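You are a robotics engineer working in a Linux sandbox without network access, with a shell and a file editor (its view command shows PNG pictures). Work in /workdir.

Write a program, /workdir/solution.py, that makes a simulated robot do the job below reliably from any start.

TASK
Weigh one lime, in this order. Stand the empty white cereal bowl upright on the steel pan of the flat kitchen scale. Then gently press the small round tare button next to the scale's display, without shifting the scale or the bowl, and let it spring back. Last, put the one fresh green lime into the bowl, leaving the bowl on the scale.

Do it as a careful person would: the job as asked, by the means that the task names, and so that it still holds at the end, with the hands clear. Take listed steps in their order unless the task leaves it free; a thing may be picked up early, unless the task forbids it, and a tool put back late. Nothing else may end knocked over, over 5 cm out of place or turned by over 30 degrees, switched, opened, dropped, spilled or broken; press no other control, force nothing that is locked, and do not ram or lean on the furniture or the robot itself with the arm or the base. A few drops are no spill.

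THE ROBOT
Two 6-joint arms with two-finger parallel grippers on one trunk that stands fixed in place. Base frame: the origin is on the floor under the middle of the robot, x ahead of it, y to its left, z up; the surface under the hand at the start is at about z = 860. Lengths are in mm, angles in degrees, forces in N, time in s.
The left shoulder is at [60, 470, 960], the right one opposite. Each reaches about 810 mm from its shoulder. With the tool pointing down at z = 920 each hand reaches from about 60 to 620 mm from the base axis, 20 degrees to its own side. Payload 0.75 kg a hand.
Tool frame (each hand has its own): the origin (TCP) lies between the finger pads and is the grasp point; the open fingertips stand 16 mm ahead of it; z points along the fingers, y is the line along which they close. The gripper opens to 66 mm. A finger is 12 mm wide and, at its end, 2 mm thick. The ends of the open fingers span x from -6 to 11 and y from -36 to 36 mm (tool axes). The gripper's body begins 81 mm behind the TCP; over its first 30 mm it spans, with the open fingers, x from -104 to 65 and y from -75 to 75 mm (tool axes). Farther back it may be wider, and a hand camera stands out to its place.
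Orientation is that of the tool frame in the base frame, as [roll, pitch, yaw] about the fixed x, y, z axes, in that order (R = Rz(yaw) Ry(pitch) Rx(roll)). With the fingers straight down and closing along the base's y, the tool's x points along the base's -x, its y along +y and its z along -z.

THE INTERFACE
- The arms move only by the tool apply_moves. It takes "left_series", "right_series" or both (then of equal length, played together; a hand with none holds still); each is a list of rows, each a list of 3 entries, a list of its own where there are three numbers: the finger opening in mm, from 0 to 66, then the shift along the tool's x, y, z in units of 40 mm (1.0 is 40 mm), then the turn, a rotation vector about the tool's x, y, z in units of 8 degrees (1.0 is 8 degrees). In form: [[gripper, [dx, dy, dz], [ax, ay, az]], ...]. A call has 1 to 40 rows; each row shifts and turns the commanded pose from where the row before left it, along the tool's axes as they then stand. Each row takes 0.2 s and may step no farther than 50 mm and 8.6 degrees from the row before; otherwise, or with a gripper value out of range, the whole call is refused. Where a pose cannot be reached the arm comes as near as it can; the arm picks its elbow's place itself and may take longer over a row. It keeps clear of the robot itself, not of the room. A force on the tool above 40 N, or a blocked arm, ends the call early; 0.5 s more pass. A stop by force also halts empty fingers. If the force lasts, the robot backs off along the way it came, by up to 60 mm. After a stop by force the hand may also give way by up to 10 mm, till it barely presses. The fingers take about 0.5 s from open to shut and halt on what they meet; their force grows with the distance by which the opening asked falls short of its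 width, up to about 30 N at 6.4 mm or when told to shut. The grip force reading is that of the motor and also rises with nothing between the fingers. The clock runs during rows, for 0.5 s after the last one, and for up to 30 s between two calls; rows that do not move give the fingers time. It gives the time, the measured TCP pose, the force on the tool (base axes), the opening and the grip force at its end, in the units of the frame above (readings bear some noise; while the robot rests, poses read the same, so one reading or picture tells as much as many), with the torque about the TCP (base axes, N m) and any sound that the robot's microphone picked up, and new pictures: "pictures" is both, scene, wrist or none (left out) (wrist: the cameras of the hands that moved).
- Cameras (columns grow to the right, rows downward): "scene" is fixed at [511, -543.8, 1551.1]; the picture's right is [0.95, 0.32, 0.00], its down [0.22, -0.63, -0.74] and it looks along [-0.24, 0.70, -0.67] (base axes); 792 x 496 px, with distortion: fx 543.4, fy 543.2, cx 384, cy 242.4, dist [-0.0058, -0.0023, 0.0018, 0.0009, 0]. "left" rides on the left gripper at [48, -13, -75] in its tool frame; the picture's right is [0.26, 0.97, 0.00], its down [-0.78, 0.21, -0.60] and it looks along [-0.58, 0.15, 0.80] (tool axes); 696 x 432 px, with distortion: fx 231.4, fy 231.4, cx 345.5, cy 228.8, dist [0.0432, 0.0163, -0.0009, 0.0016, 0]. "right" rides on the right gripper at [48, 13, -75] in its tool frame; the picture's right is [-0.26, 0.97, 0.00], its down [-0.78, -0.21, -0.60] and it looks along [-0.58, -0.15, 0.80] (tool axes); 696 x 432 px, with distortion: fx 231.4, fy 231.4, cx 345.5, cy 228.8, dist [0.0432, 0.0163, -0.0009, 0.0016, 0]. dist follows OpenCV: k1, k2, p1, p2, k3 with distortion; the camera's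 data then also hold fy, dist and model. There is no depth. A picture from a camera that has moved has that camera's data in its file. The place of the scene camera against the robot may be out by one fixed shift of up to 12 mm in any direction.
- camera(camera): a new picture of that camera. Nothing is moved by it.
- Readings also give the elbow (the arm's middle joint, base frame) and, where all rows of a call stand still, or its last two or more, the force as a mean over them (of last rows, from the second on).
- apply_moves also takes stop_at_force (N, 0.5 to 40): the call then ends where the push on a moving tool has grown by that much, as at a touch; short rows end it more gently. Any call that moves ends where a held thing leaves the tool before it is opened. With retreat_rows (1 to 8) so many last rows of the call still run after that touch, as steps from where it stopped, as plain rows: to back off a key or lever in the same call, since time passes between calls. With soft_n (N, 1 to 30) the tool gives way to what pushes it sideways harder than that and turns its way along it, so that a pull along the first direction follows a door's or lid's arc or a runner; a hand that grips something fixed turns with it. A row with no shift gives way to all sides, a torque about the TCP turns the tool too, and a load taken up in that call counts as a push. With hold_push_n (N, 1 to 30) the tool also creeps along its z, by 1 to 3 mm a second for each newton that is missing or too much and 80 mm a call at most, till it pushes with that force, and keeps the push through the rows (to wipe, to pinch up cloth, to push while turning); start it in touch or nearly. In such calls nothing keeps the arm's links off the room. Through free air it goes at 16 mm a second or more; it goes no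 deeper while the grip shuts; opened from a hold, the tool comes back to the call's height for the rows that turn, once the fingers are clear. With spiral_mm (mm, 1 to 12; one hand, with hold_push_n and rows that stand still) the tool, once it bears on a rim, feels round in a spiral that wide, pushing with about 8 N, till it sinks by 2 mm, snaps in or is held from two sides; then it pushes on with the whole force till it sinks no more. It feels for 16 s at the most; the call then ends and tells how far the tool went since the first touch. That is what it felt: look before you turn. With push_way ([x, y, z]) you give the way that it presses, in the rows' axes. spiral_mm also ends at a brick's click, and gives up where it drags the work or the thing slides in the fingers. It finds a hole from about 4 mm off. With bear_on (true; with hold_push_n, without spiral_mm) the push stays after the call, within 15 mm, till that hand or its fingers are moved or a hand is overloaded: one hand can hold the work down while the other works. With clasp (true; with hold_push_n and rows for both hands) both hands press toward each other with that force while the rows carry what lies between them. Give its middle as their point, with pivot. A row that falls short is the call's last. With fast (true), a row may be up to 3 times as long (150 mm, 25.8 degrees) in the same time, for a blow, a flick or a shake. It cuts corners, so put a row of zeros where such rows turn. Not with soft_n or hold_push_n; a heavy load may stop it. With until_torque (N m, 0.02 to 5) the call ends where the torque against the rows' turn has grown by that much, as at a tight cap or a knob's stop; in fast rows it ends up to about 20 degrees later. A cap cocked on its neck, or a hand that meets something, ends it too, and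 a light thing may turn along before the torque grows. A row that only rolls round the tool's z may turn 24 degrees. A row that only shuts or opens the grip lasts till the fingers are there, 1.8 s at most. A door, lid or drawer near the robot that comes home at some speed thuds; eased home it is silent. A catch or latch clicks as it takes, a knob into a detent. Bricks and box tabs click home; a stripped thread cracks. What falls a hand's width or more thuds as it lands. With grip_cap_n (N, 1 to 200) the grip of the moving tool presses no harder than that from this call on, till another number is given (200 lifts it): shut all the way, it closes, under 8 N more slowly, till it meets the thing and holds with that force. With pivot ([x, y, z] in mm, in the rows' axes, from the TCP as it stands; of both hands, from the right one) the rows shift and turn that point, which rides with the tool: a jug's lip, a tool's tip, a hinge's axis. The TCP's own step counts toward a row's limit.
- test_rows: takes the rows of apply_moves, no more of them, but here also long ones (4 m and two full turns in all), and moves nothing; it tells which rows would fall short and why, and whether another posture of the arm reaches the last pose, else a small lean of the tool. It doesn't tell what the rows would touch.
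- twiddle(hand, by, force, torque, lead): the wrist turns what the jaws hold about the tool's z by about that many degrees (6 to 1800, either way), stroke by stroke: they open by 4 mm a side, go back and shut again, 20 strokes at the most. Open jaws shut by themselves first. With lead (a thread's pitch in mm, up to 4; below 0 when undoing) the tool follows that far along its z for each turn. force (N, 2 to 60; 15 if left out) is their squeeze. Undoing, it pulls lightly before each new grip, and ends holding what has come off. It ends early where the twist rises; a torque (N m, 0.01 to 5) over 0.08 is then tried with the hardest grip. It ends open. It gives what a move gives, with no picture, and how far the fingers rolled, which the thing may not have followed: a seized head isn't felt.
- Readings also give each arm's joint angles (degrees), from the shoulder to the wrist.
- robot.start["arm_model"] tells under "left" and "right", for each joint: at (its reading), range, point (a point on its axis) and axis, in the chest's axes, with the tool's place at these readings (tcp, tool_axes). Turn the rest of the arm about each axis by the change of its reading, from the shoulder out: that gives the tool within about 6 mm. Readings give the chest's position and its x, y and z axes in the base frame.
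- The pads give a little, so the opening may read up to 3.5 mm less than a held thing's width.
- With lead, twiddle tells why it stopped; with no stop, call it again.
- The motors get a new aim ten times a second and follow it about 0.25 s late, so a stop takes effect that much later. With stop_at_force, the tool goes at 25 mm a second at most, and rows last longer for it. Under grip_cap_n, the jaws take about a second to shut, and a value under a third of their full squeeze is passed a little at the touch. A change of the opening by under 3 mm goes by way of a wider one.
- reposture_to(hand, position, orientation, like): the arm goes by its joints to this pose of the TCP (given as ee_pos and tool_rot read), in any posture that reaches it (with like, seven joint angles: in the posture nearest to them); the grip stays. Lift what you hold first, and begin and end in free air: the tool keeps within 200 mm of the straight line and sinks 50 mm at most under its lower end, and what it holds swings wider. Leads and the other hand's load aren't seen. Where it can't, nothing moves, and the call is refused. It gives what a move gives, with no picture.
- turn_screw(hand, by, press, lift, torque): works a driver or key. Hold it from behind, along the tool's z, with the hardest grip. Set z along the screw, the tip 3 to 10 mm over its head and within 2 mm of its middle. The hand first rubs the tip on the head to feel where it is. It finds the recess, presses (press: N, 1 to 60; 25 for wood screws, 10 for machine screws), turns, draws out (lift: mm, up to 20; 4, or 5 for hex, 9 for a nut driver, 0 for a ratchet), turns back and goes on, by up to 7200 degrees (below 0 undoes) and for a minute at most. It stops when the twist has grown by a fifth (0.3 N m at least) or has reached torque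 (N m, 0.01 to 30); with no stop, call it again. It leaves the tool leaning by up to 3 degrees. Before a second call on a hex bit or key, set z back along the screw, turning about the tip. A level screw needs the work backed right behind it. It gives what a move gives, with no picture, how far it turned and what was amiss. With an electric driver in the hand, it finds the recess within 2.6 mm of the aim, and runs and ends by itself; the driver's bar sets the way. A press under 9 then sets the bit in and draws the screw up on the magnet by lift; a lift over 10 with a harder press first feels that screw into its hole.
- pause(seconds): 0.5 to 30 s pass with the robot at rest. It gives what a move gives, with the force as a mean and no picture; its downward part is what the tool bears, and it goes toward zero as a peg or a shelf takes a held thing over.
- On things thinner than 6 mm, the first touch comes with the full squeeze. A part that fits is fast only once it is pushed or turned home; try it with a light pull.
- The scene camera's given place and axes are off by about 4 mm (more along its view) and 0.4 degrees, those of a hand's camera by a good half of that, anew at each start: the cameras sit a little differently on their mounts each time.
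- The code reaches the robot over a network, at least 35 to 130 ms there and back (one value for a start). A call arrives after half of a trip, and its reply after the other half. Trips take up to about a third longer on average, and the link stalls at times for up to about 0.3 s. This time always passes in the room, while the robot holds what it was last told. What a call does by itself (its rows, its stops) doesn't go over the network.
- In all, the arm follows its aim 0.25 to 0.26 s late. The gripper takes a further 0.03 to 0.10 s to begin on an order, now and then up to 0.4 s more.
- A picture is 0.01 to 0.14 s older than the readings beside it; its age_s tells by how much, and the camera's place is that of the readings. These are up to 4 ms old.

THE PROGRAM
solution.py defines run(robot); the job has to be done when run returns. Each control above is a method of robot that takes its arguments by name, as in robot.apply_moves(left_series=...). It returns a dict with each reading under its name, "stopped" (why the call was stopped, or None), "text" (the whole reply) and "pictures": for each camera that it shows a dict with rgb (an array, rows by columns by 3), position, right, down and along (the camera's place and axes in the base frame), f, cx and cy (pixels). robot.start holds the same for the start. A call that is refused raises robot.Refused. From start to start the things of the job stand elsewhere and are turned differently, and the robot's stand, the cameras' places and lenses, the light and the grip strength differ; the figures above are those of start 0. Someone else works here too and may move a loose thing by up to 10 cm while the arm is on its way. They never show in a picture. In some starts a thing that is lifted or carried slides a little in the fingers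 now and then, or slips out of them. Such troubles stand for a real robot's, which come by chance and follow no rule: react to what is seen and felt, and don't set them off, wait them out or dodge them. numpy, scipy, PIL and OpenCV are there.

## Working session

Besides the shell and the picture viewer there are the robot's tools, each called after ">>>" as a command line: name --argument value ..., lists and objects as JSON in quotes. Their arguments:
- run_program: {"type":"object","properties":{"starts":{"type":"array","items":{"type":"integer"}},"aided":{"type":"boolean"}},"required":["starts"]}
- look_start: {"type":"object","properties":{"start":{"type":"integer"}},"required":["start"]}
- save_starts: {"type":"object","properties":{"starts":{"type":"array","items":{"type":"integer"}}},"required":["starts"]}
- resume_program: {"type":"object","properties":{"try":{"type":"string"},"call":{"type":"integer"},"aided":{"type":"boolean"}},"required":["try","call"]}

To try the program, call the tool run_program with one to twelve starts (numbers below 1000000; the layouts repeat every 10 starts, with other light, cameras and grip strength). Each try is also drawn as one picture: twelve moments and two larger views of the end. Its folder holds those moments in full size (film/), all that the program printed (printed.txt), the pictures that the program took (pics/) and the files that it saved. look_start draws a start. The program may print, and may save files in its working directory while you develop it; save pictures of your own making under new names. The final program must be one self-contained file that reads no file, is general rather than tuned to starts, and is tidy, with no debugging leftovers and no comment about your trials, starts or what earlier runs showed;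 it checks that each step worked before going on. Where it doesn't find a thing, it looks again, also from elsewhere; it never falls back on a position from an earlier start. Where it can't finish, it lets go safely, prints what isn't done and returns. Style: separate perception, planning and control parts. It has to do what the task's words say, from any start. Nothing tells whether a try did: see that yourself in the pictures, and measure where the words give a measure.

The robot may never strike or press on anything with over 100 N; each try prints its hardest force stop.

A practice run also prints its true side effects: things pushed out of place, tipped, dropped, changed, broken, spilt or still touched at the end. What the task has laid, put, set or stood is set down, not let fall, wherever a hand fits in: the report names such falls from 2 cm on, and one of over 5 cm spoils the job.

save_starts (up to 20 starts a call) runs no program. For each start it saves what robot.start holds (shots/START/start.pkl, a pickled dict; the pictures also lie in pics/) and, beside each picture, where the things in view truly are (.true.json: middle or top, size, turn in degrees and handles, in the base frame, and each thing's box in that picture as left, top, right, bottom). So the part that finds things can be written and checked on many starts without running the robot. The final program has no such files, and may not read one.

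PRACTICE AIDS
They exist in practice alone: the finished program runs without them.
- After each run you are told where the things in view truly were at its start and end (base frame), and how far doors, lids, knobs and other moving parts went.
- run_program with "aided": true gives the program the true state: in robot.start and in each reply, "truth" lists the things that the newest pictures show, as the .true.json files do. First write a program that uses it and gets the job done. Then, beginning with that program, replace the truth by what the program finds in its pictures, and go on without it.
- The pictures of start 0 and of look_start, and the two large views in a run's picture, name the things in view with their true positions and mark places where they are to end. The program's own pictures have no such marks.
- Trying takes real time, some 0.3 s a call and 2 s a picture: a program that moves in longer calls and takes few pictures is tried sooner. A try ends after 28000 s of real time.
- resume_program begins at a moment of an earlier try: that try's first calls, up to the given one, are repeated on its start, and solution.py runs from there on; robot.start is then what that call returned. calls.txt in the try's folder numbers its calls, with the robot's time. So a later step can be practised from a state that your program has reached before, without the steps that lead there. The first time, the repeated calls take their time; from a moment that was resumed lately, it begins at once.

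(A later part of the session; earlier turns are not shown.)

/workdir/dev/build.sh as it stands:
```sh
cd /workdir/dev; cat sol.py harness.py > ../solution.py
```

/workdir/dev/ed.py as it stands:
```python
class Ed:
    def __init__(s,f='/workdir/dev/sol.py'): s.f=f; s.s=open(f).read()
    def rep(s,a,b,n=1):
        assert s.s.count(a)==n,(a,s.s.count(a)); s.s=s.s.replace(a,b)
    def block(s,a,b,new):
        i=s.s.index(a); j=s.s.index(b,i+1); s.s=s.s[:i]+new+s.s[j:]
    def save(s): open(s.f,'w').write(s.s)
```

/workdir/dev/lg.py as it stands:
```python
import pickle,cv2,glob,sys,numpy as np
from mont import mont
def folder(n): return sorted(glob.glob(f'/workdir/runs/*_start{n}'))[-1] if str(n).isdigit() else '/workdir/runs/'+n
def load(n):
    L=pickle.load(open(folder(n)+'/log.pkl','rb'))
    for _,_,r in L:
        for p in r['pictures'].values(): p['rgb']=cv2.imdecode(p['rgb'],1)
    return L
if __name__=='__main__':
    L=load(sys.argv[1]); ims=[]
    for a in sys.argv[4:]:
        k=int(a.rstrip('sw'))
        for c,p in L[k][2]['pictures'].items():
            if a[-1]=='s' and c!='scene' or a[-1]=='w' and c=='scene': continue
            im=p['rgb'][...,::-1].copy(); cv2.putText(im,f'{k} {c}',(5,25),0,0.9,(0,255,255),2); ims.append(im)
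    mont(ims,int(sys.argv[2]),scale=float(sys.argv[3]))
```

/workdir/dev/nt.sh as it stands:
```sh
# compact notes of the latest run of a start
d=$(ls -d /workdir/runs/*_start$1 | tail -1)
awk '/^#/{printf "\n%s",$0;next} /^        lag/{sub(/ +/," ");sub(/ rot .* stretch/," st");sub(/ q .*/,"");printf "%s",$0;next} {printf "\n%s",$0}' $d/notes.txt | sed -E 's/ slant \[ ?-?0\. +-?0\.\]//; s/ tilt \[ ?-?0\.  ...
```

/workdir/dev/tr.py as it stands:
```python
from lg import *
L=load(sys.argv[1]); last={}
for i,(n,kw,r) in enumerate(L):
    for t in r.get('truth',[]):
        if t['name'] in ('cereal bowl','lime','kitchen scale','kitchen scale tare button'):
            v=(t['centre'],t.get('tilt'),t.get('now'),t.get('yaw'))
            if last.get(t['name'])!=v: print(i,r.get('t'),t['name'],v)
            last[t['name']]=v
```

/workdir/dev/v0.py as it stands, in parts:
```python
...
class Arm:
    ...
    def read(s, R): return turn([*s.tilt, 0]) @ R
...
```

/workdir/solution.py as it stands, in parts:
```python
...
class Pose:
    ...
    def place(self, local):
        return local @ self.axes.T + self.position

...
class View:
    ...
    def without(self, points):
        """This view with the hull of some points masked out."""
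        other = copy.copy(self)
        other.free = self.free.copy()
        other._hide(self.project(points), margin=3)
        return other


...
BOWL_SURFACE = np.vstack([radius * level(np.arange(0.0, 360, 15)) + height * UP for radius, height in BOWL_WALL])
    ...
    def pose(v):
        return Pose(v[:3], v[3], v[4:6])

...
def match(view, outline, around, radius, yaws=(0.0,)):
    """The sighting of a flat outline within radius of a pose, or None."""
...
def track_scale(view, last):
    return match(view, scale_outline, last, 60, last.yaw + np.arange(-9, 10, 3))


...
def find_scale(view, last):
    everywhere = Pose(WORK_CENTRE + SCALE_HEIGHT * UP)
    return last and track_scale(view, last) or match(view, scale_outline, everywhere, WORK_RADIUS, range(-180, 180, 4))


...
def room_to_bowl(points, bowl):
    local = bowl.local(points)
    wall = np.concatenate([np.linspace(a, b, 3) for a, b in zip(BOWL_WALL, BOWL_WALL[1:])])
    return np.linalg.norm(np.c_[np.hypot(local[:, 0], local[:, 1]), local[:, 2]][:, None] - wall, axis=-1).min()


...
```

```bash
cd /workdir/dev && cat > e3.py <<'E'
from ed import Ed
e=Ed()
e.rep('''def track_scale(view, last):
    return match(view, scale_outline, last, 60, last.yaw + np.arange(-9, 10, 3))
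''','''def track_scale(view, last, radius=60, twist=9):
    return match(view, scale_outline, last, radius, last.yaw + np.arange(-twist, twist + 1, 3))
''')
e.rep("scale = find_scale(view.without(carried.place(BOWL_SURFACE)), self.scale)","scale = track_scale(view.without(carried.place(BOWL_SURFACE)), self.scale, radius=130, twist=24)")
e.rep("for over_floor in range(6, 16):","for over_floor in range(5, 14):")
e.rep("room_to_bowl(pose.place(points), bowl) > 13:","room_to_bowl(pose.place(points), bowl) > 12:")
e.save()
E
python3 e3.py && sh build.sh && python3 -c "import ast;ast.parse(open('/workdir/solution.py').read())"
```

```text
(no output)
```

>>> run_program --starts '[14,15,16,17,18,19,20,21,22,23,24,25]' --aided true

```text
start 14: the program ran to its end; ended at 106 s after 55 calls; force stops 0; side effects: none; picture: runs/008_start14/film.png
truly, at the start (base frame, mm): cereal bowl middle [440.0, 180.0, 894.0], turned -90.0 degrees; kitchen scale pan top [498.0, -20.0, 878.0], turned -90.0 degrees; kitchen scale tare button middle [394.0, -75.0, 879.0], slid to -0.0 (shut 0.0, open 2.0); lime middle [431.0, -272.0, 883.0], turned 146.0 degrees; kitchen scale middle [480.0, -20.0, 869.0], turned -90.0 degrees; teaspoon middle [530.0, -160.0, 867.0], turned -5.0 degrees; mug middle [550.0, -270.0, 907.0], turned -130.0 degrees; measuring jug middle [560.0, 350.0, 932.0], turned -120.0 degrees; mug middle [510.0, -390.0, 907.0], turned -160.0 degrees
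truly, at the end (base frame, mm): cereal bowl middle [499.0, -25.0, 912.0], turned -99.0 degrees; kitchen scale pan top [498.0, -20.0, 878.0], turned -90.0 degrees; kitchen scale tare button middle [394.0, -75.0, 879.0], slid to -0.0 (shut 0.0, open 2.0); lime middle [508.0, -22.0, 909.0], turned -133.0 degrees; mug middle [510.0, -390.0, 907.0], turned -160.0 degrees; measuring jug middle [560.0, 350.0, 932.0], turned -120.0 degrees; mug middle [550.0, -270.0, 907.0], turned -130.0 degrees; teaspoon middle [530.0, -160.0, 867.0], turned -5.0 degrees; kitchen scale middle [480.0, -20.0, 869.0], turned -90.0 degrees
truly, parts that move: kitchen scale tare button slides from 0 (shut) to 2 (open) mm: -0 at the start, -0 to 2 on the way, -0 at the end
Done: the bowl is on the scale, tared, with the lime in it.

start 15: the program ran to its end; ended at 102 s after 53 calls; force stops 0; side effects: none; picture: runs/008_start15/film.png
truly, at the start (base frame, mm): cereal bowl middle [490.0, 180.0, 894.0], turned -90.0 degrees; kitchen scale pan top [548.0, -20.0, 878.0], turned -90.0 degrees; kitchen scale tare button middle [444.0, -75.0, 879.0], slid to -0.0 (shut 0.0, open 2.0); lime middle [340.0, -230.0, 883.0], turned -170.0 degrees; kitchen scale middle [530.0, -20.0, 869.0], turned -90.0 degrees; teaspoon middle [580.0, -160.0, 867.0], turned -5.0 degrees; mug middle [600.0, -270.0, 907.0], turned -130.0 degrees
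truly, at the end (base frame, mm): cereal bowl middle [550.0, -27.0, 912.0], turned -96.0 degrees; kitchen scale pan top [548.0, -20.0, 878.0], turned -90.0 degrees; kitchen scale tare button middle [444.0, -75.0, 879.0], slid to -0.0 (shut 0.0, open 2.0); lime middle [560.0, -21.0, 909.0], turned -138.0 degrees; mug middle [560.0, -390.0, 907.0], turned -160.0 degrees; measuring jug middle [610.0, 350.0, 932.0], turned -120.0 degrees; mug middle [600.0, -270.0, 907.0], turned -130.0 degrees; teaspoon middle [580.0, -160.0, 867.0], turned -5.0 degrees
truly, parts that move: kitchen scale tare button slides from 0 (shut) to 2 (open) mm: -0 at the start, -0 to 2 on the way, -0 at the end
Done: the bowl is on the scale, tared, with the lime in it.

start 16: the program ran to its end; ended at 108 s after 54 calls; force stops 0; side effects: none; picture: runs/008_start16/film.png
truly, at the start (base frame, mm): cereal bowl middle [440.0, 180.0, 894.0], turned -90.0 degrees; kitchen scale pan top [498.0, -20.0, 878.0], turned -90.0 degrees; kitchen scale tare button middle [394.0, -75.0, 879.0], slid to -0.0 (shut 0.0, open 2.0); lime middle [381.0, -233.0, 883.0], turned -155.0 degrees; kitchen scale middle [480.0, -20.0, 869.0], turned -90.0 degrees; teaspoon middle [530.0, -160.0, 867.0], turned -5.0 degrees; mug middle [550.0, -270.0, 907.0], turned -130.0 degrees; measuring jug middle [560.0, 350.0, 932.0], turned -120.0 degrees; mug middle [510.0, -390.0, 907.0], turned -160.0 degrees
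truly, at the end (base frame, mm): cereal bowl middle [490.0, -29.0, 912.0], turned -100.0 degrees; kitchen scale pan top [498.0, -20.0, 878.0], turned -90.0 degrees; kitchen scale tare button middle [394.0, -75.0, 879.0], slid to -0.0 (shut 0.0, open 2.0); lime middle [491.0, -21.0, 909.0], turned 38.0 degrees; mug middle [510.0, -390.0, 907.0], turned -160.0 degrees; measuring jug middle [560.0, 350.0, 932.0], turned -120.0 degrees; mug middle [550.0, -270.0, 907.0], turned -130.0 degrees; teaspoon middle [530.0, -160.0, 867.0], turned -5.0 degrees; kitchen scale middle [480.0, -20.0, 869.0], turned -90.0 degrees
truly, parts that move: kitchen scale tare button slides from 0 (shut) to 2 (open) mm: -0 at the start, -0 to 2 on the way, -0 at the end; kettle switch turns from 0 (shut) to 14 (open) degrees: 0 at the start, 0 to 0 on the way, 0 at the end
Done: the bowl is on the scale, tared, with the lime in it.

start 17: the program ran to its end; ended at 158 s after 77 calls; force stops 0; side effects: none; picture: runs/008_start17/film.png
truly, at the start (base frame, mm): cereal bowl middle [440.0, 180.0, 894.0], turned -90.0 degrees; kitchen scale pan top [498.0, -20.0, 878.0], turned -90.0 degrees; kitchen scale tare button middle [394.0, -75.0, 879.0], slid to -0.0 (shut 0.0, open 2.0); lime middle [295.0, -225.0, 883.0], turned -6.0 degrees; kitchen scale middle [480.0, -20.0, 869.0], turned -90.0 degrees; teaspoon middle [530.0, -160.0, 867.0], turned -5.0 degrees; mug middle [550.0, -270.0, 907.0], turned -130.0 degrees; measuring jug middle [560.0, 350.0, 932.0], turned -120.0 degrees; mug middle [510.0, -390.0, 907.0], turned -160.0 degrees
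truly, at the end (base frame, mm): cereal bowl middle [499.0, -7.0, 912.0], turned -79.0 degrees; kitchen scale pan top [498.0, -20.0, 878.0], turned -90.0 degrees; kitchen scale tare button middle [394.0, -75.0, 879.0], slid to -0.0 (shut 0.0, open 2.0); lime middle [516.0, 10.0, 909.0], turned -141.0 degrees; mug middle [510.0, -390.0, 907.0], turned -160.0 degrees; measuring jug middle [560.0, 350.0, 932.0], turned -120.0 degrees; mug middle [550.0, -270.0, 907.0], turned -130.0 degrees; teaspoon middle [530.0, -160.0, 867.0], turned -5.0 degrees
truly, parts that move: kitchen scale tare button slides from 0 (shut) to 2 (open) mm: -0 at the start, -0 to 2 on the way, -0 at the end
Setback: the left arm was stopped (stopped in row 10 (left hand): the held thing left the tool; the commanded pose is now the measured one).
Setback: the right arm was stopped (stopped in row 15 (right hand): the held thing left the tool; the commanded pose is now the measured one).
Done: the bowl is on the scale, tared, with the lime in it.

start 18: the program ran to its end; ended at 99 s after 50 calls; force stops 0; side effects: none; picture: runs/008_start18/film.png
truly, at the start (base frame, mm): cereal bowl middle [490.0, 230.0, 894.0], turned -90.0 degrees; kitchen scale pan top [548.0, 30.0, 878.0], turned -90.0 degrees; kitchen scale tare button middle [444.0, -25.0, 879.0], slid to -0.0 (shut 0.0, open 2.0); lime middle [302.0, -168.0, 883.0], turned 123.0 degrees; kitchen scale middle [530.0, 30.0, 869.0], turned -90.0 degrees; teaspoon middle [580.0, -110.0, 867.0], turned -5.0 degrees; mug middle [600.0, -220.0, 907.0], turned -130.0 degrees; measuring jug middle [610.0, 400.0, 932.0], turned -120.0 degrees; mug middle [560.0, -340.0, 907.0], turned -160.0 degrees
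truly, at the end (base frame, mm): cereal bowl middle [530.0, 11.0, 912.0], turned -111.0 degrees; kitchen scale pan top [548.0, 30.0, 878.0], turned -90.0 degrees; kitchen scale tare button middle [444.0, -25.0, 879.0], slid to -0.0 (shut 0.0, open 2.0); lime middle [539.0, 26.0, 910.0], turned -129.0 degrees; mug middle [560.0, -340.0, 907.0], turned -160.0 degrees; measuring jug middle [610.0, 400.0, 932.0], turned -120.0 degrees; mug middle [600.0, -220.0, 907.0], turned -130.0 degrees
truly, parts that move: kitchen scale tare button slides from 0 (shut) to 2 (open) mm: -0 at the start, -0 to 1.3 on the way, -0 at the end
Done: the bowl is on the scale, tared, with the lime in it.

start 19: the program ran to its end; ended at 106 s after 54 calls; force stops 0; side effects: none; picture: runs/008_start19/film.png
truly, at the start (base frame, mm): cereal bowl middle [440.0, 180.0, 894.0], turned -90.0 degrees; kitchen scale pan top [498.0, -20.0, 878.0], turned -90.0 degrees; kitchen scale tare button middle [394.0, -75.0, 879.0], slid to -0.0 (shut 0.0, open 2.0); lime middle [283.0, -53.0, 883.0], turned -172.0 degrees; kitchen scale middle [480.0, -20.0, 869.0], turned -90.0 degrees; measuring jug middle [560.0, 350.0, 932.0], turned -120.0 degrees; teaspoon middle [530.0, -160.0, 867.0], turned -5.0 degrees; mug middle [550.0, -270.0, 907.0], turned -130.0 degrees; mug middle [510.0, -390.0, 907.0], turned -160.0 degrees
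truly, at the end (base frame, mm): cereal bowl middle [499.0, -27.0, 912.0], turned -98.0 degrees; kitchen scale pan top [498.0, -20.0, 878.0], turned -90.0 degrees; kitchen scale tare button middle [394.0, -75.0, 879.0], slid to -0.0 (shut 0.0, open 2.0); lime middle [502.0, -20.0, 909.0], turned 61.0 degrees; mug middle [510.0, -390.0, 907.0], turned -160.0 degrees; measuring jug middle [560.0, 350.0, 932.0], turned -120.0 degrees; mug middle [550.0, -270.0, 907.0], turned -130.0 degrees; teaspoon middle [530.0, -160.0, 867.0], turned -5.0 degrees; kitchen scale middle [480.0, -20.0, 869.0], turned -90.0 degrees
truly, parts that move: kitchen scale tare button slides from 0 (shut) to 2 (open) mm: -0 at the start, -0 to 1.8 on the way, -0 at the end
Done: the bowl is on the scale, tared, with the lime in it.

start 20: the program ran to its end; ended at 112 s after 54 calls; force stops 0; side effects: none; picture: runs/008_start20/film.png
truly, at the start (base frame, mm): cereal bowl middle [490.0, 230.0, 894.0], turned -90.0 degrees; kitchen scale pan top [548.0, 30.0, 878.0], turned -90.0 degrees; kitchen scale tare button middle [444.0, -25.0, 879.0], slid to -0.0 (shut 0.0, open 2.0); lime middle [423.0, -167.0, 883.0], turned -149.0 degrees; kitchen scale middle [530.0, 30.0, 869.0], turned -90.0 degrees; teaspoon middle [580.0, -110.0, 867.0], turned -5.0 degrees; mug middle [600.0, -220.0, 907.0], turned -130.0 degrees
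truly, at the end (base frame, mm): cereal bowl middle [541.0, 11.0, 912.0], turned -101.0 degrees; kitchen scale tare button middle [444.0, -25.0, 879.0], slid to -0.0 (shut 0.0, open 2.0); lime middle [539.0, 11.0, 913.0], turned 42.0 degrees; mug middle [560.0, -340.0, 907.0], turned -160.0 degrees; measuring jug middle [610.0, 400.0, 932.0], turned -120.0 degrees; mug middle [600.0, -220.0, 907.0], turned -130.0 degrees
truly, parts that move: kitchen scale tare button slides from 0 (shut) to 2 (open) mm: -0 at the start, -0 to 2 on the way, -0 at the end; kettle switch turns from 0 (shut) to 14 (open) degrees: 0 at the start, 0 to 0 on the way, 0 at the end
Done: the bowl is on the scale, tared, with the lime in it.

start 21: the program ran to its end; ended at 108 s after 59 calls; force stops 0; side effects: none; picture: runs/008_start21/film.png
truly, at the start (base frame, mm): cereal bowl middle [440.0, 180.0, 894.0], turned -90.0 degrees; kitchen scale pan top [498.0, -20.0, 878.0], turned -90.0 degrees; kitchen scale tare button middle [394.0, -75.0, 879.0], slid to -0.0 (shut 0.0, open 2.0); lime middle [294.0, -253.0, 883.0], turned 163.0 degrees; kitchen scale middle [480.0, -20.0, 869.0], turned -90.0 degrees; mug middle [550.0, -270.0, 907.0], turned -130.0 degrees; teaspoon middle [530.0, -160.0, 867.0], turned -5.0 degrees; mug middle [510.0, -390.0, 907.0], turned -160.0 degrees; measuring jug middle [560.0, 350.0, 932.0], turned -120.0 degrees
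truly, at the end (base frame, mm): cereal bowl middle [500.0, -26.0, 912.0], turned -100.0 degrees; kitchen scale tare button middle [394.0, -75.0, 879.0], slid to -0.0 (shut 0.0, open 2.0); lime middle [511.0, -22.0, 909.0], turned -140.0 degrees; mug middle [510.0, -390.0, 907.0], turned -160.0 degrees; measuring jug middle [560.0, 350.0, 932.0], turned -120.0 degrees; mug middle [550.0, -270.0, 907.0], turned -130.0 degrees; teaspoon middle [530.0, -160.0, 867.0], turned -5.0 degrees; kitchen scale middle [480.0, -20.0, 869.0], turned -90.0 degrees; lid middle [530.0, -690.0, 1061.0], turned -82.0 degrees
truly, parts that move: kitchen scale tare button slides from 0 (shut) to 2 (open) mm: -0 at the start, -0 to 2 on the way, -0 at the end
Done: the bowl is on the scale, tared, with the lime in it.

start 22: the program ran to its end; ended at 103 s after 53 calls; force stops 0; side effects: none; picture: runs/008_start22/film.png
truly, at the start (base frame, mm): cereal bowl middle [440.0, 180.0, 894.0], turned -90.0 degrees; kitchen scale pan top [498.0, -20.0, 878.0], turned -90.0 degrees; kitchen scale tare button middle [394.0, -75.0, 879.0], slid to -0.0 (shut 0.0, open 2.0); lime middle [406.0, -253.0, 883.0], turned -101.0 degrees; kitchen scale middle [480.0, -20.0, 869.0], turned -90.0 degrees; teaspoon middle [530.0, -160.0, 867.0], turned -5.0 degrees; mug middle [550.0, -270.0, 907.0], turned -130.0 degrees; measuring jug middle [560.0, 350.0, 932.0], turned -120.0 degrees
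truly, at the end (base frame, mm): cereal bowl middle [499.0, -24.0, 912.0], turned -98.0 degrees; kitchen scale pan top [498.0, -20.0, 878.0], turned -90.0 degrees; kitchen scale tare button middle [394.0, -75.0, 879.0], slid to -0.0 (shut 0.0, open 2.0); lime middle [509.0, -19.0, 909.0], turned 44.0 degrees; mug middle [510.0, -390.0, 907.0], turned -160.0 degrees; measuring jug middle [560.0, 350.0, 932.0], turned -120.0 degrees; mug middle [550.0, -270.0, 907.0], turned -130.0 degrees; teaspoon middle [530.0, -160.0, 867.0], turned -5.0 degrees; kitchen scale middle [480.0, -20.0, 869.0], turned -90.0 degrees
truly, parts that move: kitchen scale tare button slides from 0 (shut) to 2 (open) mm: -0 at the start, -0 to 2 on the way, -0 at the end; kettle switch turns from 0 (shut) to 14 (open) degrees: 0 at the start, 0 to 0 on the way, 0 at the end; kettle lid turns from 0 (shut) to 82 (open) degrees: -0 at the start, -0 to -0 on the way, -0 at the end
Done: the bowl is on the scale, tared, with the lime in it.

start 23: the program ran to its end; ended at 118 s after 62 calls; force stops 0; side effects: none; picture: runs/008_start23/film.png
truly, at the start (base frame, mm): cereal bowl middle [490.0, 230.0, 894.0], turned -90.0 degrees; kitchen scale pan top [548.0, 30.0, 878.0], turned -90.0 degrees; kitchen scale tare button middle [444.0, -25.0, 879.0], slid to -0.0 (shut 0.0, open 2.0); lime middle [282.0, -59.0, 883.0], turned 122.0 degrees; kitchen scale middle [530.0, 30.0, 869.0], turned -90.0 degrees; teaspoon middle [580.0, -110.0, 867.0], turned -5.0 degrees; mug middle [600.0, -220.0, 907.0], turned -130.0 degrees; measuring jug middle [610.0, 400.0, 932.0], turned -120.0 degrees; mug middle [560.0, -340.0, 907.0], turned -160.0 degrees
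truly, at the end (base frame, mm): cereal bowl middle [552.0, 22.0, 912.0], turned -93.0 degrees; kitchen scale tare button middle [444.0, -25.0, 879.0], slid to -0.0 (shut 0.0, open 2.0); lime middle [562.0, 10.0, 909.0], turned -61.0 degrees; mug middle [560.0, -340.0, 907.0], turned -160.0 degrees; measuring jug middle [610.0, 400.0, 932.0], turned -120.0 degrees; mug middle [600.0, -220.0, 907.0], turned -130.0 degrees
truly, parts that move: kitchen scale tare button slides from 0 (shut) to 2 (open) mm: -0 at the start, -0 to 2 on the way, -0 at the end
Done: the bowl is on the scale, tared, with the lime in it.

start 24: the program ran to its end; ended at 362 s after 170 calls; force stops 0; side effects: mug green was pushed out of place; kitchen scale was pushed out of place; teaspoon was pushed out of place; picture: runs/008_start24/film.png
truly, at the start (base frame, mm): cereal bowl middle [440.0, 180.0, 894.0], turned -90.0 degrees; kitchen scale pan top [498.0, -20.0, 878.0], turned -90.0 degrees; kitchen scale tare button middle [394.0, -75.0, 879.0], slid to -0.0 (shut 0.0, open 2.0); lime middle [431.0, -272.0, 883.0], turned 146.0 degrees; kitchen scale middle [480.0, -20.0, 869.0], turned -90.0 degrees; measuring jug middle [560.0, 350.0, 932.0], turned -120.0 degrees; teaspoon middle [530.0, -160.0, 867.0], turned -5.0 degrees; mug middle [550.0, -270.0, 907.0], turned -130.0 degrees; mug middle [510.0, -390.0, 907.0], turned -160.0 degrees
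truly, at the end (base frame, mm): cereal bowl middle [482.0, 163.0, 894.0], turned -87.0 degrees; kitchen scale pan top [552.0, -193.0, 879.0], turned -87.0 degrees; kitchen scale tare button middle [451.0, -253.0, 881.0], slid to -0.0 (shut 0.0, open 2.0); lime middle [420.0, -297.0, 885.0], turned 143.0 degrees; mug middle [510.0, -390.0, 907.0], turned -160.0 degrees; measuring jug middle [560.0, 350.0, 932.0], turned -120.0 degrees; mug middle [547.0, -316.0, 907.0], turned -177.0 degrees; kitchen scale middle [534.0, -194.0, 870.0], turned -87.0 degrees; teaspoon middle [571.0, -274.0, 867.0], turned -4.0 degrees
truly, parts that move: kitchen scale tare button slides from 0 (shut) to 2 (open) mm: -0 at the start, -0 to -0 on the way, -0 at the end; kettle switch turns from 0 (shut) to 14 (open) degrees: 0 at the start, 0 to 0 on the way, 0 at the end
Setback: the left hand was held up on its way in.
Setback: the left arm was stopped (stopped in row 2 (left hand): the held thing left the tool; the commanded pose is now the measured one).
Setback: the right hand was held up on its way in.
Setback: the right hand was held up on its way in.
Setback: the right hand was held up on its way in.
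Setback: the right hand was held up on its way in.
Setback: the right hand was held up on its way in.
Setback: the right hand was held up on its way in.
Setback: the right hand was held up on its way in.
Setback: the right hand was held up on its way in.
Setback: the right hand was held up on its way in.
Setback: the right hand was held up on its way in.
Setback: the right hand was held up on its way in.
Setback: the right hand was held up on its way in.
Not done: the bowl is not standing on the scale; the scale is not tared; the lime is not in the bowl.

start 25: the program ran to its end; ended at 99 s after 52 calls; force stops 0; side effects: none; picture: runs/008_start25/film.png
truly, at the start (base frame, mm): cereal bowl middle [490.0, 180.0, 894.0], turned -90.0 degrees; kitchen scale pan top [548.0, -20.0, 878.0], turned -90.0 degrees; kitchen scale tare button middle [444.0, -75.0, 879.0], slid to -0.0 (shut 0.0, open 2.0); lime middle [340.0, -230.0, 883.0], turned -170.0 degrees; kitchen scale middle [530.0, -20.0, 869.0], turned -90.0 degrees; teaspoon middle [580.0, -160.0, 867.0], turned -5.0 degrees; mug middle [600.0, -270.0, 907.0], turned -130.0 degrees
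truly, at the end (base frame, mm): cereal bowl middle [550.0, -24.0, 912.0], turned -97.0 degrees; kitchen scale pan top [548.0, -20.0, 878.0], turned -90.0 degrees; kitchen scale tare button middle [444.0, -75.0, 879.0], slid to -0.0 (shut 0.0, open 2.0); lime middle [560.0, -21.0, 909.0], turned -140.0 degrees; mug middle [560.0, -390.0, 907.0], turned -160.0 degrees; measuring jug middle [610.0, 350.0, 932.0], turned -120.0 degrees; mug middle [600.0, -270.0, 907.0], turned -130.0 degrees; teaspoon middle [580.0, -160.0, 867.0], turned -5.0 degrees
truly, parts that move: kitchen scale tare button slides from 0 (shut) to 2 (open) mm: -0 at the start, -0 to 2 on the way, -0 at the end
Done: the bowl is on the scale, tared, with the lime in it.
```

```bash
cd /workdir/dev && python3 an.py 008 | cut -c1-330; sh nt.sh 24 | head -90; python3 tr.py 24 | head -60
```

```text
008_start14 lgrip10 fall2 rgrip41 fall2 off[ 1. -5.] shift0 tilt0 F26 0.79 0.88 0.92 0.80 0.95 None: ['track_scale', 'track_scale'] ['True'] lean ['23'] ['click'] []
008_start15 lgrip10 fall2 rgrip42 fall6 off[ 2. -7.] shift0 tilt0 F30 0.88 0.90 0.98 0.97 0.92 None: [] ['True'] lean ['30'] ['click'] []
008_start16 lgrip9 LOST-28 rgrip42 fall8 off[-2. 11.] shift37 tilt4 F29 0.87 0.91 0.82 1.00 0.90 None: [] ['True'] lean ['20'] ['click'] []
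008_start17 lgrip10 LOST3 lgrip3 LOST-18 rgrip42 w40@58 LOST111 rgrip43 fall14 off[ 5. 11.] shift29 tilt5 F27 0.93 0.76 0.77 0.83 0.93 None: [] ['True'] lean ['26'] ['click', 'thud'] ['Setback: the left arm was stopped (stopped in row 10 (left hand): the held thing left the tool; the commanded pose is now the measured one).', 'S
008_start18 lgrip4 fall1 rgrip41 fall9 off[ -9. -14.] shift10 tilt4 F30 0.82 0.76 0.92 1.00 0.89 None: [] ['True'] lean ['34'] ['click'] []
008_start19 lgrip10 fall2 rgrip41 fall4 off[ 1. -7.] shift0 tilt0 F27 0.88 0.88 0.92 0.87 0.99 None: [] ['True'] lean ['20'] ['click'] []
008_start20 lgrip11 fall1 rgrip43 fall8 off[ -7. -18.] shift1 tilt1 F31 0.77 0.77 0.85 1.00 0.96 None: [] ['False', 'True'] lean ['35'] ['click'] []
008_start21 lgrip10 fall1 rgrip41 fall1 off[ 2. -6.] shift0 tilt0 F28 0.90 0.88 0.97 0.82 0.89 None: [] ['True'] lean ['20'] ['click'] []
008_start22 lgrip10 fall1 rgrip42 fall6 off[ 1. -4.] shift0 tilt0 F27 0.93 0.90 1.00 0.83 0.94 None: [] ['True'] lean ['20'] ['click'] []
008_start23 lgrip10 fall3 lgrip43 fall6 off[ 4. -8.] shift0 tilt0 F34 0.94 0.89 0.93 0.60 0.95 None: [] ['True'] lean ['30'] ['click'] []
008_start24 lgrip10 w5@10 LOST-1 lgrip3 LOST1 lgrip4 LOST14 off[-99. 379.] shift39 tilt47 F37 0.91 0.86 0.00 0.98 0.97 None: ['track_bowl'] [] lean [] [] ['Setback: the left hand was held up on its way in.', 'Setback: the left arm was stopped (stopped in row 2 (left hand): the held thing left the tool; the commanded pose is now 
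008_start25 lgrip10 fall2 rgrip42 fall3 off[ 3. -2.] shift2 tilt0 F31 0.90 0.90 0.98 0.88 0.89 None: [] ['True'] lean ['29'] ['click'] []

#1 t3.4 l n13 [267.5, 318.8, 1118.1] F[9.9, -8.4, 6.2] w65.9/0.1 lag [ 2.5 -1.2 -1.9] st 441
#2 t6.7 r n13 [267.4, -317.9, 1118.3] F[9.8, 8.0, 7.2] w65.9/0.0 lag [ 2.4 2.1 -1.7] st 441
#3 tNone {'camera': 'scene'} ['scene'] 
 find_scale_and_bowl: [484.4 -7.6 884.6] yaw -0.0 sup 1.00 seen 1.00 (3.1s)
 find_scale_and_bowl: [442.9 192.2 934.6] yaw -0.0 sup 1.00 seen 0.78 (3.1s)
 find_lime: [ 435.3 -257.4 890.3] yaw -22.0 sup 1.00 seen 1.00 (0.2s)
#4 t13.8 l n14 [416.1, 87.3, 1085.2] F[-15.8, 18.1, -11.6] w65.9/0.1 ['left'] lag [-1.1 3. 2.7] st 553
 track_scale: [478.5 -20.1 882.3] yaw 0.2 tilt [-3.4 0.6] sup 0.97 seen 0.97 (0.4s)
#5 t16.8 l n10 [340.7, 251.2, 1049.9] F[11.2, -10.9, 5.6] w60.2/0.1 ['left'] lag [ 0.2 -2.9 -3. ] st 396
 track_bowl: [442.9 178.6 935.4] yaw 0.0 tilt [-2.7 1.1] sup 0.88 seen 0.88 (0.2s)
#6 t18.7 l n5 [360.2, 239.9, 1012.4] F[0.2, -1.2, 7.7] w60.2/0.2 ['left'] lag [-0.6 -1.1 8.1] st 384
 track_bowl: [443.3 180.2 936.4] yaw -0.0 tilt [-2.6 1.4] sup 0.91 seen 0.84 (0.2s)
#7 t20.4 l n4 [370.4, 234.6, 979.2] F[-2.7, 1.6, 4.6] w60.2/0.0 ['left'] lag [-0.2 -0.6 6.8] st 377
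 track_bowl: [442.2 181. 935. ] yaw 0.0 tilt [-2.4 1. ] sup 0.92 seen 0.79 (0.2s)
#8 t22.4 l n5 [384.1, 225.2, 924.9] F[1.9, -1.5, 7.9] w60.2/0.0 lag [ 0.7 -1. 7.7] st 364
#9 t24.0 l n3 [383.8, 225.9, 922.4] F[-0.3, 1.3, 6.4] w10.1/23.5 lag [ 0.4 -0.3 5.2] st 364
#10 t28.2 l n18 [448.5, 42.5, 973.4] F[-17.0, 22.8, -4.6] w4.7/23.7 lag [1.2 7.3 0.1] st 548
#11 tNone {'camera': 'scene'} ['scene'] 
 track_scale: [ 505. -104.5 887.2] yaw -1.6 sup 0.98 seen 0.61 (0.4s)
#12 t31.0 l n8 [459.1, -25.6, 977.1] F[9.9, -6.8, 12.3] w4.6/24.2 lag [8.6 6.9 1.1] st 599
#13 tNone {'camera': 'scene'} ['scene'] 
 track_scale: [ 529.3 -161.1 888.3] yaw 1.8 sup 0.96 seen 0.48 (0.4s)
#14 t34.2 l n10 [446.9, -34.2, 969.2] F[8.4, -6.0, 5.5] w3.8/24.5 lag [ 6.4 5.7 -7.9] st 599
#15 tNone {'camera': 'scene'} ['scene'] 
 track_scale: [ 534.7 -170.9 888.8] yaw 2.6 sup 0.97 seen 0.49 (0.4s)
#16 t38.3 l n14 [445.5, -35.1, 969.5] F[-4.2, 9.4, -3.1] w3.6/24.2 lag [ 6.1 5.4 -8.1] st 599
#17 tNone {'camera': 'scene'} ['scene'] 
 track_scale: [ 534.8 -171. 888.9] yaw 2.6 sup 0.96 seen 0.48 (0.4s)
 track_bowl: None
#18 t41.5 l n9 [441.4, -41.6, 962.3] F[-2.3, 7.0, 1.2] w3.0/24.5 lag [ 5. 6.3 -3.3] st 599
#19 t43.9 l n9 [442.1, -44.3, 965.2] F[-20.6, 30.0, -5.5] w3.3/23.9 lag [4.5 4.7 4.3] st 599
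#20 t46.5 l n9 [443.8, -46.4, 959.7] F[-0.4, 3.0, 6.9] w3.0/23.9 lag [3.8 3.9 6.4] st 599
#21 t49.0 l n9 [444.0, -46.6, 957.7] F[-8.7, 14.8, 2.2] w2.8/23.1 lag [2.9 3.7 6.6] st 599
>>> Setback: the left hand was held up on its way in.
#22 t50.2 l n3 [440.6, -42.2, 956.4] F[16.8, -19.1, 0.4] w2.8/24.0 lag [ 4.8 1.1 -21. ] st 599
#23 t53.0 l n11 [382.5, 223.4, 967.4] F[13.6, -10.5, -0.8] w3.9/24.6 lag [ -1.3 -2.5 -10. ] st 390
#24 t54.2 l n3 [384.0, 227.6, 951.9] F[2.0, -1.6, 6.1] w3.1/24.1 lag [-1.1 -0.8 5.5] st 374
#25 t55.4 l n2 [387.2, 225.9, 943.9] F[0.3, 1.7, 12.0] w3.1/24.1 lag [ 2.3 -0.8 13. ] st 368
#26 t56.2 l n1 [384.8, 227.3, 936.5] F[1.7, 2.4, 13.2] w3.5/23.8 lag [ 3.3 0.6 13.1] st 363
#27 t57.3 l n2 [384.8, 226.1, 933.7] F[0.8, 1.0, 14.0] w3.7/23.8 lag [ 3.8 0.1 13.8] st 361
#28 t58.4 l n2 [384.5, 226.3, 929.5] F[0.0, 2.5, 13.5] w4.3/24.5 lag [ 4. 0.4 13.1] st 359
#29 t59.4 l n2 [383.7, 226.0, 927.2] F[-0.3, 4.1, 14.7] w4.5/23.9 lag [ 3.5 0.3 14.3] st 358
#30 t60.4 l n2 [383.6, 224.8, 923.4] F[0.1, 2.1, 14.1] w4.9/24.2 lag [ 3.4 -0.9 14. ] st 357
#31 t61.4 l n2 [383.2, 224.9, 918.3] F[-0.7, 1.4, 13.3] w5.4/24.5 lag [ 2.9 -1.3 12.4] st 355
#32 t62.4 l n2 [382.7, 224.9, 913.6] F[0.8, 0.9, 11.5] w6.0/23.9 lag [ 2.1 -1.8 11.2] st 354
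#33 t63.5 l n2 [383.0, 224.4, 910.2] F[0.3, 0.5, 12.2] w6.4/24.2 lag [ 1.8 -2.8 11.3] st 353
#34 t64.5 l n2 [382.5, 225.2, 906.6] F[-0.1, -0.3, 10.8] w6.6/23.9 lag [ 0.9 -2.8 11.2] st 351
#35 t65.5 l n2 [382.6, 225.4, 902.2] F[0.3, -1.3, 10.4] w6.9/23.7 lag [ 0.4 -2.9 10.3] st 350
#36 t66.8 l n2 [382.8, 225.6, 897.2] F[-2.0, 0.4, -1.0] w0.0/18.8 stopped in row 2 (left hand): the held thing left the tool; the commanded pose is now the measured one ['stopped in row 2 (left hand): the held thing left
>>> Setback: the left arm was stopped (stopped in row 2 (left hand): the held thing left the tool; the commanded pose is now the measured one).
#37 t69.0 l n8 [354.7, 249.3, 1015.1] F[0.6, -1.1, -9.6] w0.0/18.5 lag [-2.1 -1.6 -9.9] st 385
#38 t71.0 l n7 [265.0, 317.9, 1115.1] F[1.8, -0.4, -8.6] w65.9/0.1 lag [ 0. -2.1 -4.9] st 439
#39 tNone {'camera': 'scene'} ['scene'] 
 track_scale: [ 539.4 -179.3 888.1] yaw 2.9 sup 0.97 seen 1.00 (0.3s)
 find_scale_and_bowl: [ 539.4 -179.3 888.1] yaw 2.9 sup 0.97 seen 1.00 (0.9s)
 find_scale_and_bowl: [485.5 176.3 938.1] yaw -0.0 sup 1.00 seen 0.69 (0.9s)
 find_lime: [ 425.8 -280. 893.9] yaw -18.5 sup 1.00 seen 1.00 (0.2s)
#40 t75.2 r n11 [446.0, -244.5, 1085.5] F[-8.7, -2.9, -1.7] w65.9/0.0 ['right'] lag [-3.3 -2.7 -0.6] st 495
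 track_scale: [ 541.5 -196.1 878. ] yaw 1.1 tilt [-2. 1.3] sup 0.95 seen 0.87 (0.3s)
#41 t79.2 r n15 [392.2, 17.2, 1048.4] F[-7.8, -13.2, -4.2] w60.3/0.1 ['right'] lag [ 0.4 -1.3 -0.2] st 599
 track_bowl: [496.7 160. 927.2] yaw -0.0 tilt [-1.6 1.4] sup 0.90 seen 0.80 (0.2s)
#42 t81.3 r n6 [409.1, 35.7, 998.0] F[-14.9, -20.1, -5.2] w60.3/0.0 ['right'] lag [-1.9 -0.7 2. ] st 599
 track_bowl: [494.1 160.5 927.3] yaw -0.0 tilt [-1.5 1.3] sup 0.95 seen 0.69 (0.1s)
#43 t83.1 r n5 [417.1, 47.2, 964.6] F[-8.7, -12.9, 0.3] w60.3/0.1 ['right'] lag [ 0.7 -0.6 1.3] st 599
 track_bowl: [488. 156.1 929.9] yaw 0.0 tilt [-1.8 0.8] sup 0.97 seen 0.59 (0.2s)
#44 t85.6 r n7 [423.7, 59.6, 921.9] F[-6.1, -9.5, 1.3] w60.3/0.1 lag [ 1.7 -1.2 4.4] st 599
#45 t87.0 r n4 [422.3, 61.3, 915.9] F[-14.5, -23.2, -1.9] w60.3/0.1 lag [ 0.8 -0.7 1.4] st 599
#46 t88.4 r n4 [422.3, 61.5, 915.6] F[5.5, 9.2, 5.1] w60.3/0.0 lag [ 0.1 -0. 1.1] st 599
#47 t89.9 r n4 [422.6, 62.0, 914.4] F[-17.9, -27.8, -4.5] w60.3/0.1 lag [-0.4 1. -0.1] st 599
>>> Setback: the right hand was held up on its way in.
#48 t91.9 r n7 [402.5, 31.3, 998.3] F[3.2, 4.9, -4.6] w60.3/0.1 lag [ 2.1 2.5 -26.7] st 599
#49 t95.7 r n16 [266.8, -318.1, 1117.1] F[9.8, 9.5, 6.8] w66.0/0.1 lag [ 1.8 1.9 -2.9] st 444
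#50 tNone {'camera': 'scene'} ['scene'] 
 track_scale: [ 539.4 -179.4 888. ] yaw 2.9 sup 0.97 seen 1.00 (0.2s)
 find_scale_and_bowl: [ 539.4 -179.4 888. ] yaw 2.9 sup 0.97 seen 1.00 (0.6s)
 find_scale_and_bowl: [485.4 176.3 938. ] yaw -0.0 sup 1.00 seen 0.69 (0.6s)
 find_lime: [ 425.7 -280.1 893.8] yaw -18.6 sup 1.00 seen 1.00 (0.1s)
#51 t99.4 r n11 [445.5, -256.9, 1074.4] F[-12.1, -5.2, -3.9] w66.0/0.0 ['right'] lag [-4.2 -1.3 -1.5] st 489
 track_scale: [ 540.8 -197.2 876.6] yaw 1.1 tilt [-1.8 0.9] sup 0.94 seen 0.97 (0.3s)
#52 t103.4 r n15 [394.0, 19.1, 1047.7] F[-1.1, -4.0, 1.0] w60.1/0.1 ['right'] lag [ 0.9 -1.3 0.6] st 599
 track_bowl: [492.2 156.9 927.9] yaw 0.0 tilt [-1.5 0.6] sup 0.87 seen 0.80 (0.1s)
#53 t105.4 r n6 [409.9, 39.6, 1001.6] F[3.3, 6.1, 7.2] w60.1/0.0 ['right'] lag [-0.8 1.1 4.9] st 599
 track_bowl: [490.1 157.3 927.5] yaw 0.0 tilt [-1.5 0.4] sup 0.91 seen 0.73 (0.1s)
#54 t107.2 r n5 [416.8, 49.5, 966.0] F[-3.4, -4.4, 3.4] w60.1/0.0 ['right'] lag [ 0.2 -0.4 2.6] st 599
 track_bowl: [487.8 157.8 928.2] yaw 0.0 tilt [-1.9 -0. ] sup 0.90 seen 0.63 (0.1s)
#55 t109.4 r n7 [424.2, 62.2, 915.1] F[-16.1, -26.2, -3.1] w60.1/0.0 lag [ 1.4 -0.5 0.5] st 599
#56 t110.8 r n4 [423.7, 63.0, 914.7] F[3.7, 4.1, 4.9] w60.1/0.1 lag [ 1.8 -0.2 0.1] st 599
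#57 t112.2 r n4 [423.5, 63.0, 914.3] F[2.6, 3.0, 4.7] w60.1/0.3 lag [ 1.7 -0.3 -0.3] st 599
#58 t113.6 r n4 [423.4, 63.1, 914.0] F[1.4, 2.2, 3.2] w60.1/0.0 lag [ 1.5 -0.2 -0.6] st 599
0 0.0 cereal bowl ([440.0, 180.0, 894.0], 0, None, -90.0)
0 0.0 kitchen scale tare button ([394.0, -75.0, 879.0], None, -0.0, None)
0 0.0 lime ([431.0, -272.0, 883.0], 0, None, 146.0)
0 0.0 kitchen scale ([480.0, -20.0, 869.0], 0, None, -90.0)
9 24.0 cereal bowl ([441.0, 179.0, 894.0], 1, None, -89.0)
10 28.2 cereal bowl ([497.0, -2.0, 912.0], 14, None, -98.0)
10 28.2 kitchen scale tare button ([413.0, -170.0, 881.0], None, -0.0, None)
10 28.2 kitchen scale ([500.0, -118.0, 870.0], 1, None, -92.0)
12 31.0 cereal bowl ([512.0, -64.0, 915.0], 18, None, -96.0)
12 31.0 kitchen scale tare button ([440.0, -232.0, 881.0], None, -0.0, None)
12 31.0 lime ([422.0, -284.0, 884.0], 23, None, 152.0)
12 31.0 kitchen scale ([524.0, -175.0, 870.0], 1, None, -88.0)
14 34.2 cereal bowl ([506.0, -74.0, 915.0], 19, None, -94.0)
14 34.2 kitchen scale tare button ([446.0, -244.0, 881.0], None, -0.0, None)
14 34.2 lime ([421.0, -295.0, 885.0], 43, None, 149.0)
14 34.2 kitchen scale ([530.0, -185.0, 870.0], 1, None, -88.0)
16 38.3 cereal bowl ([506.0, -75.0, 915.0], 20, None, -94.0)
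16 38.3 kitchen scale ([530.0, -186.0, 870.0], 1, None, -88.0)
18 41.5 cereal bowl ([506.0, -81.0, 915.0], 23, None, -91.0)
18 41.5 kitchen scale tare button ([450.0, -251.0, 881.0], None, -0.0, None)
18 41.5 lime ([420.0, -296.0, 885.0], 44, None, 146.0)
18 41.5 kitchen scale ([533.0, -192.0, 870.0], 1, None, -87.0)
19 43.9 cereal bowl ([506.0, -83.0, 916.0], 24, None, -91.0)
20 46.5 cereal bowl ([511.0, -85.0, 916.0], 27, None, -89.0)
20 46.5 kitchen scale tare button ([451.0, -253.0, 881.0], None, -0.0, None)
20 46.5 lime ([420.0, -297.0, 885.0], 43, None, 144.0)
20 46.5 kitchen scale ([534.0, -194.0, 870.0], 1, None, -87.0)
21 49.0 cereal bowl ([512.0, -85.0, 916.0], 29, None, -88.0)
21 49.0 lime ([420.0, -297.0, 885.0], 43, None, 143.0)
22 50.2 cereal bowl ([508.0, -81.0, 915.0], 29, None, -89.0)
23 53.0 cereal bowl ([448.0, 200.0, 905.0], 24, None, -83.0)
24 54.2 cereal bowl ([454.0, 195.0, 903.0], 18, None, -82.0)
25 55.4 cereal bowl ([458.0, 190.0, 903.0], 17, None, -82.0)
26 56.2 cereal bowl ([457.0, 189.0, 903.0], 19, None, -82.0)
27 57.3 cereal bowl ([458.0, 187.0, 904.0], 21, None, -82.0)
28 58.4 cereal bowl ([457.0, 186.0, 904.0], 23, None, -83.0)
29 59.4 cereal bowl ([457.0, 185.0, 905.0], 24, None, -83.0)
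30 60.4 cereal bowl ([457.0, 184.0, 906.0], 27, None, -83.0)
31 61.4 cereal bowl ([456.0, 184.0, 907.0], 31, None, -83.0)
32 62.4 cereal bowl ([455.0, 184.0, 907.0], 34, None, -84.0)
33 63.5 cereal bowl ([455.0, 183.0, 908.0], 36, None, -85.0)
34 64.5 cereal bowl ([453.0, 183.0, 908.0], 40, None, -86.0)
35 65.5 cereal bowl ([451.0, 183.0, 908.0], 44, None, -88.0)
36 66.8 cereal bowl ([453.0, 185.0, 908.0], 47, None, -97.0)
37 69.0 cereal bowl ([482.0, 163.0, 894.0], 0, None, -87.0)
```

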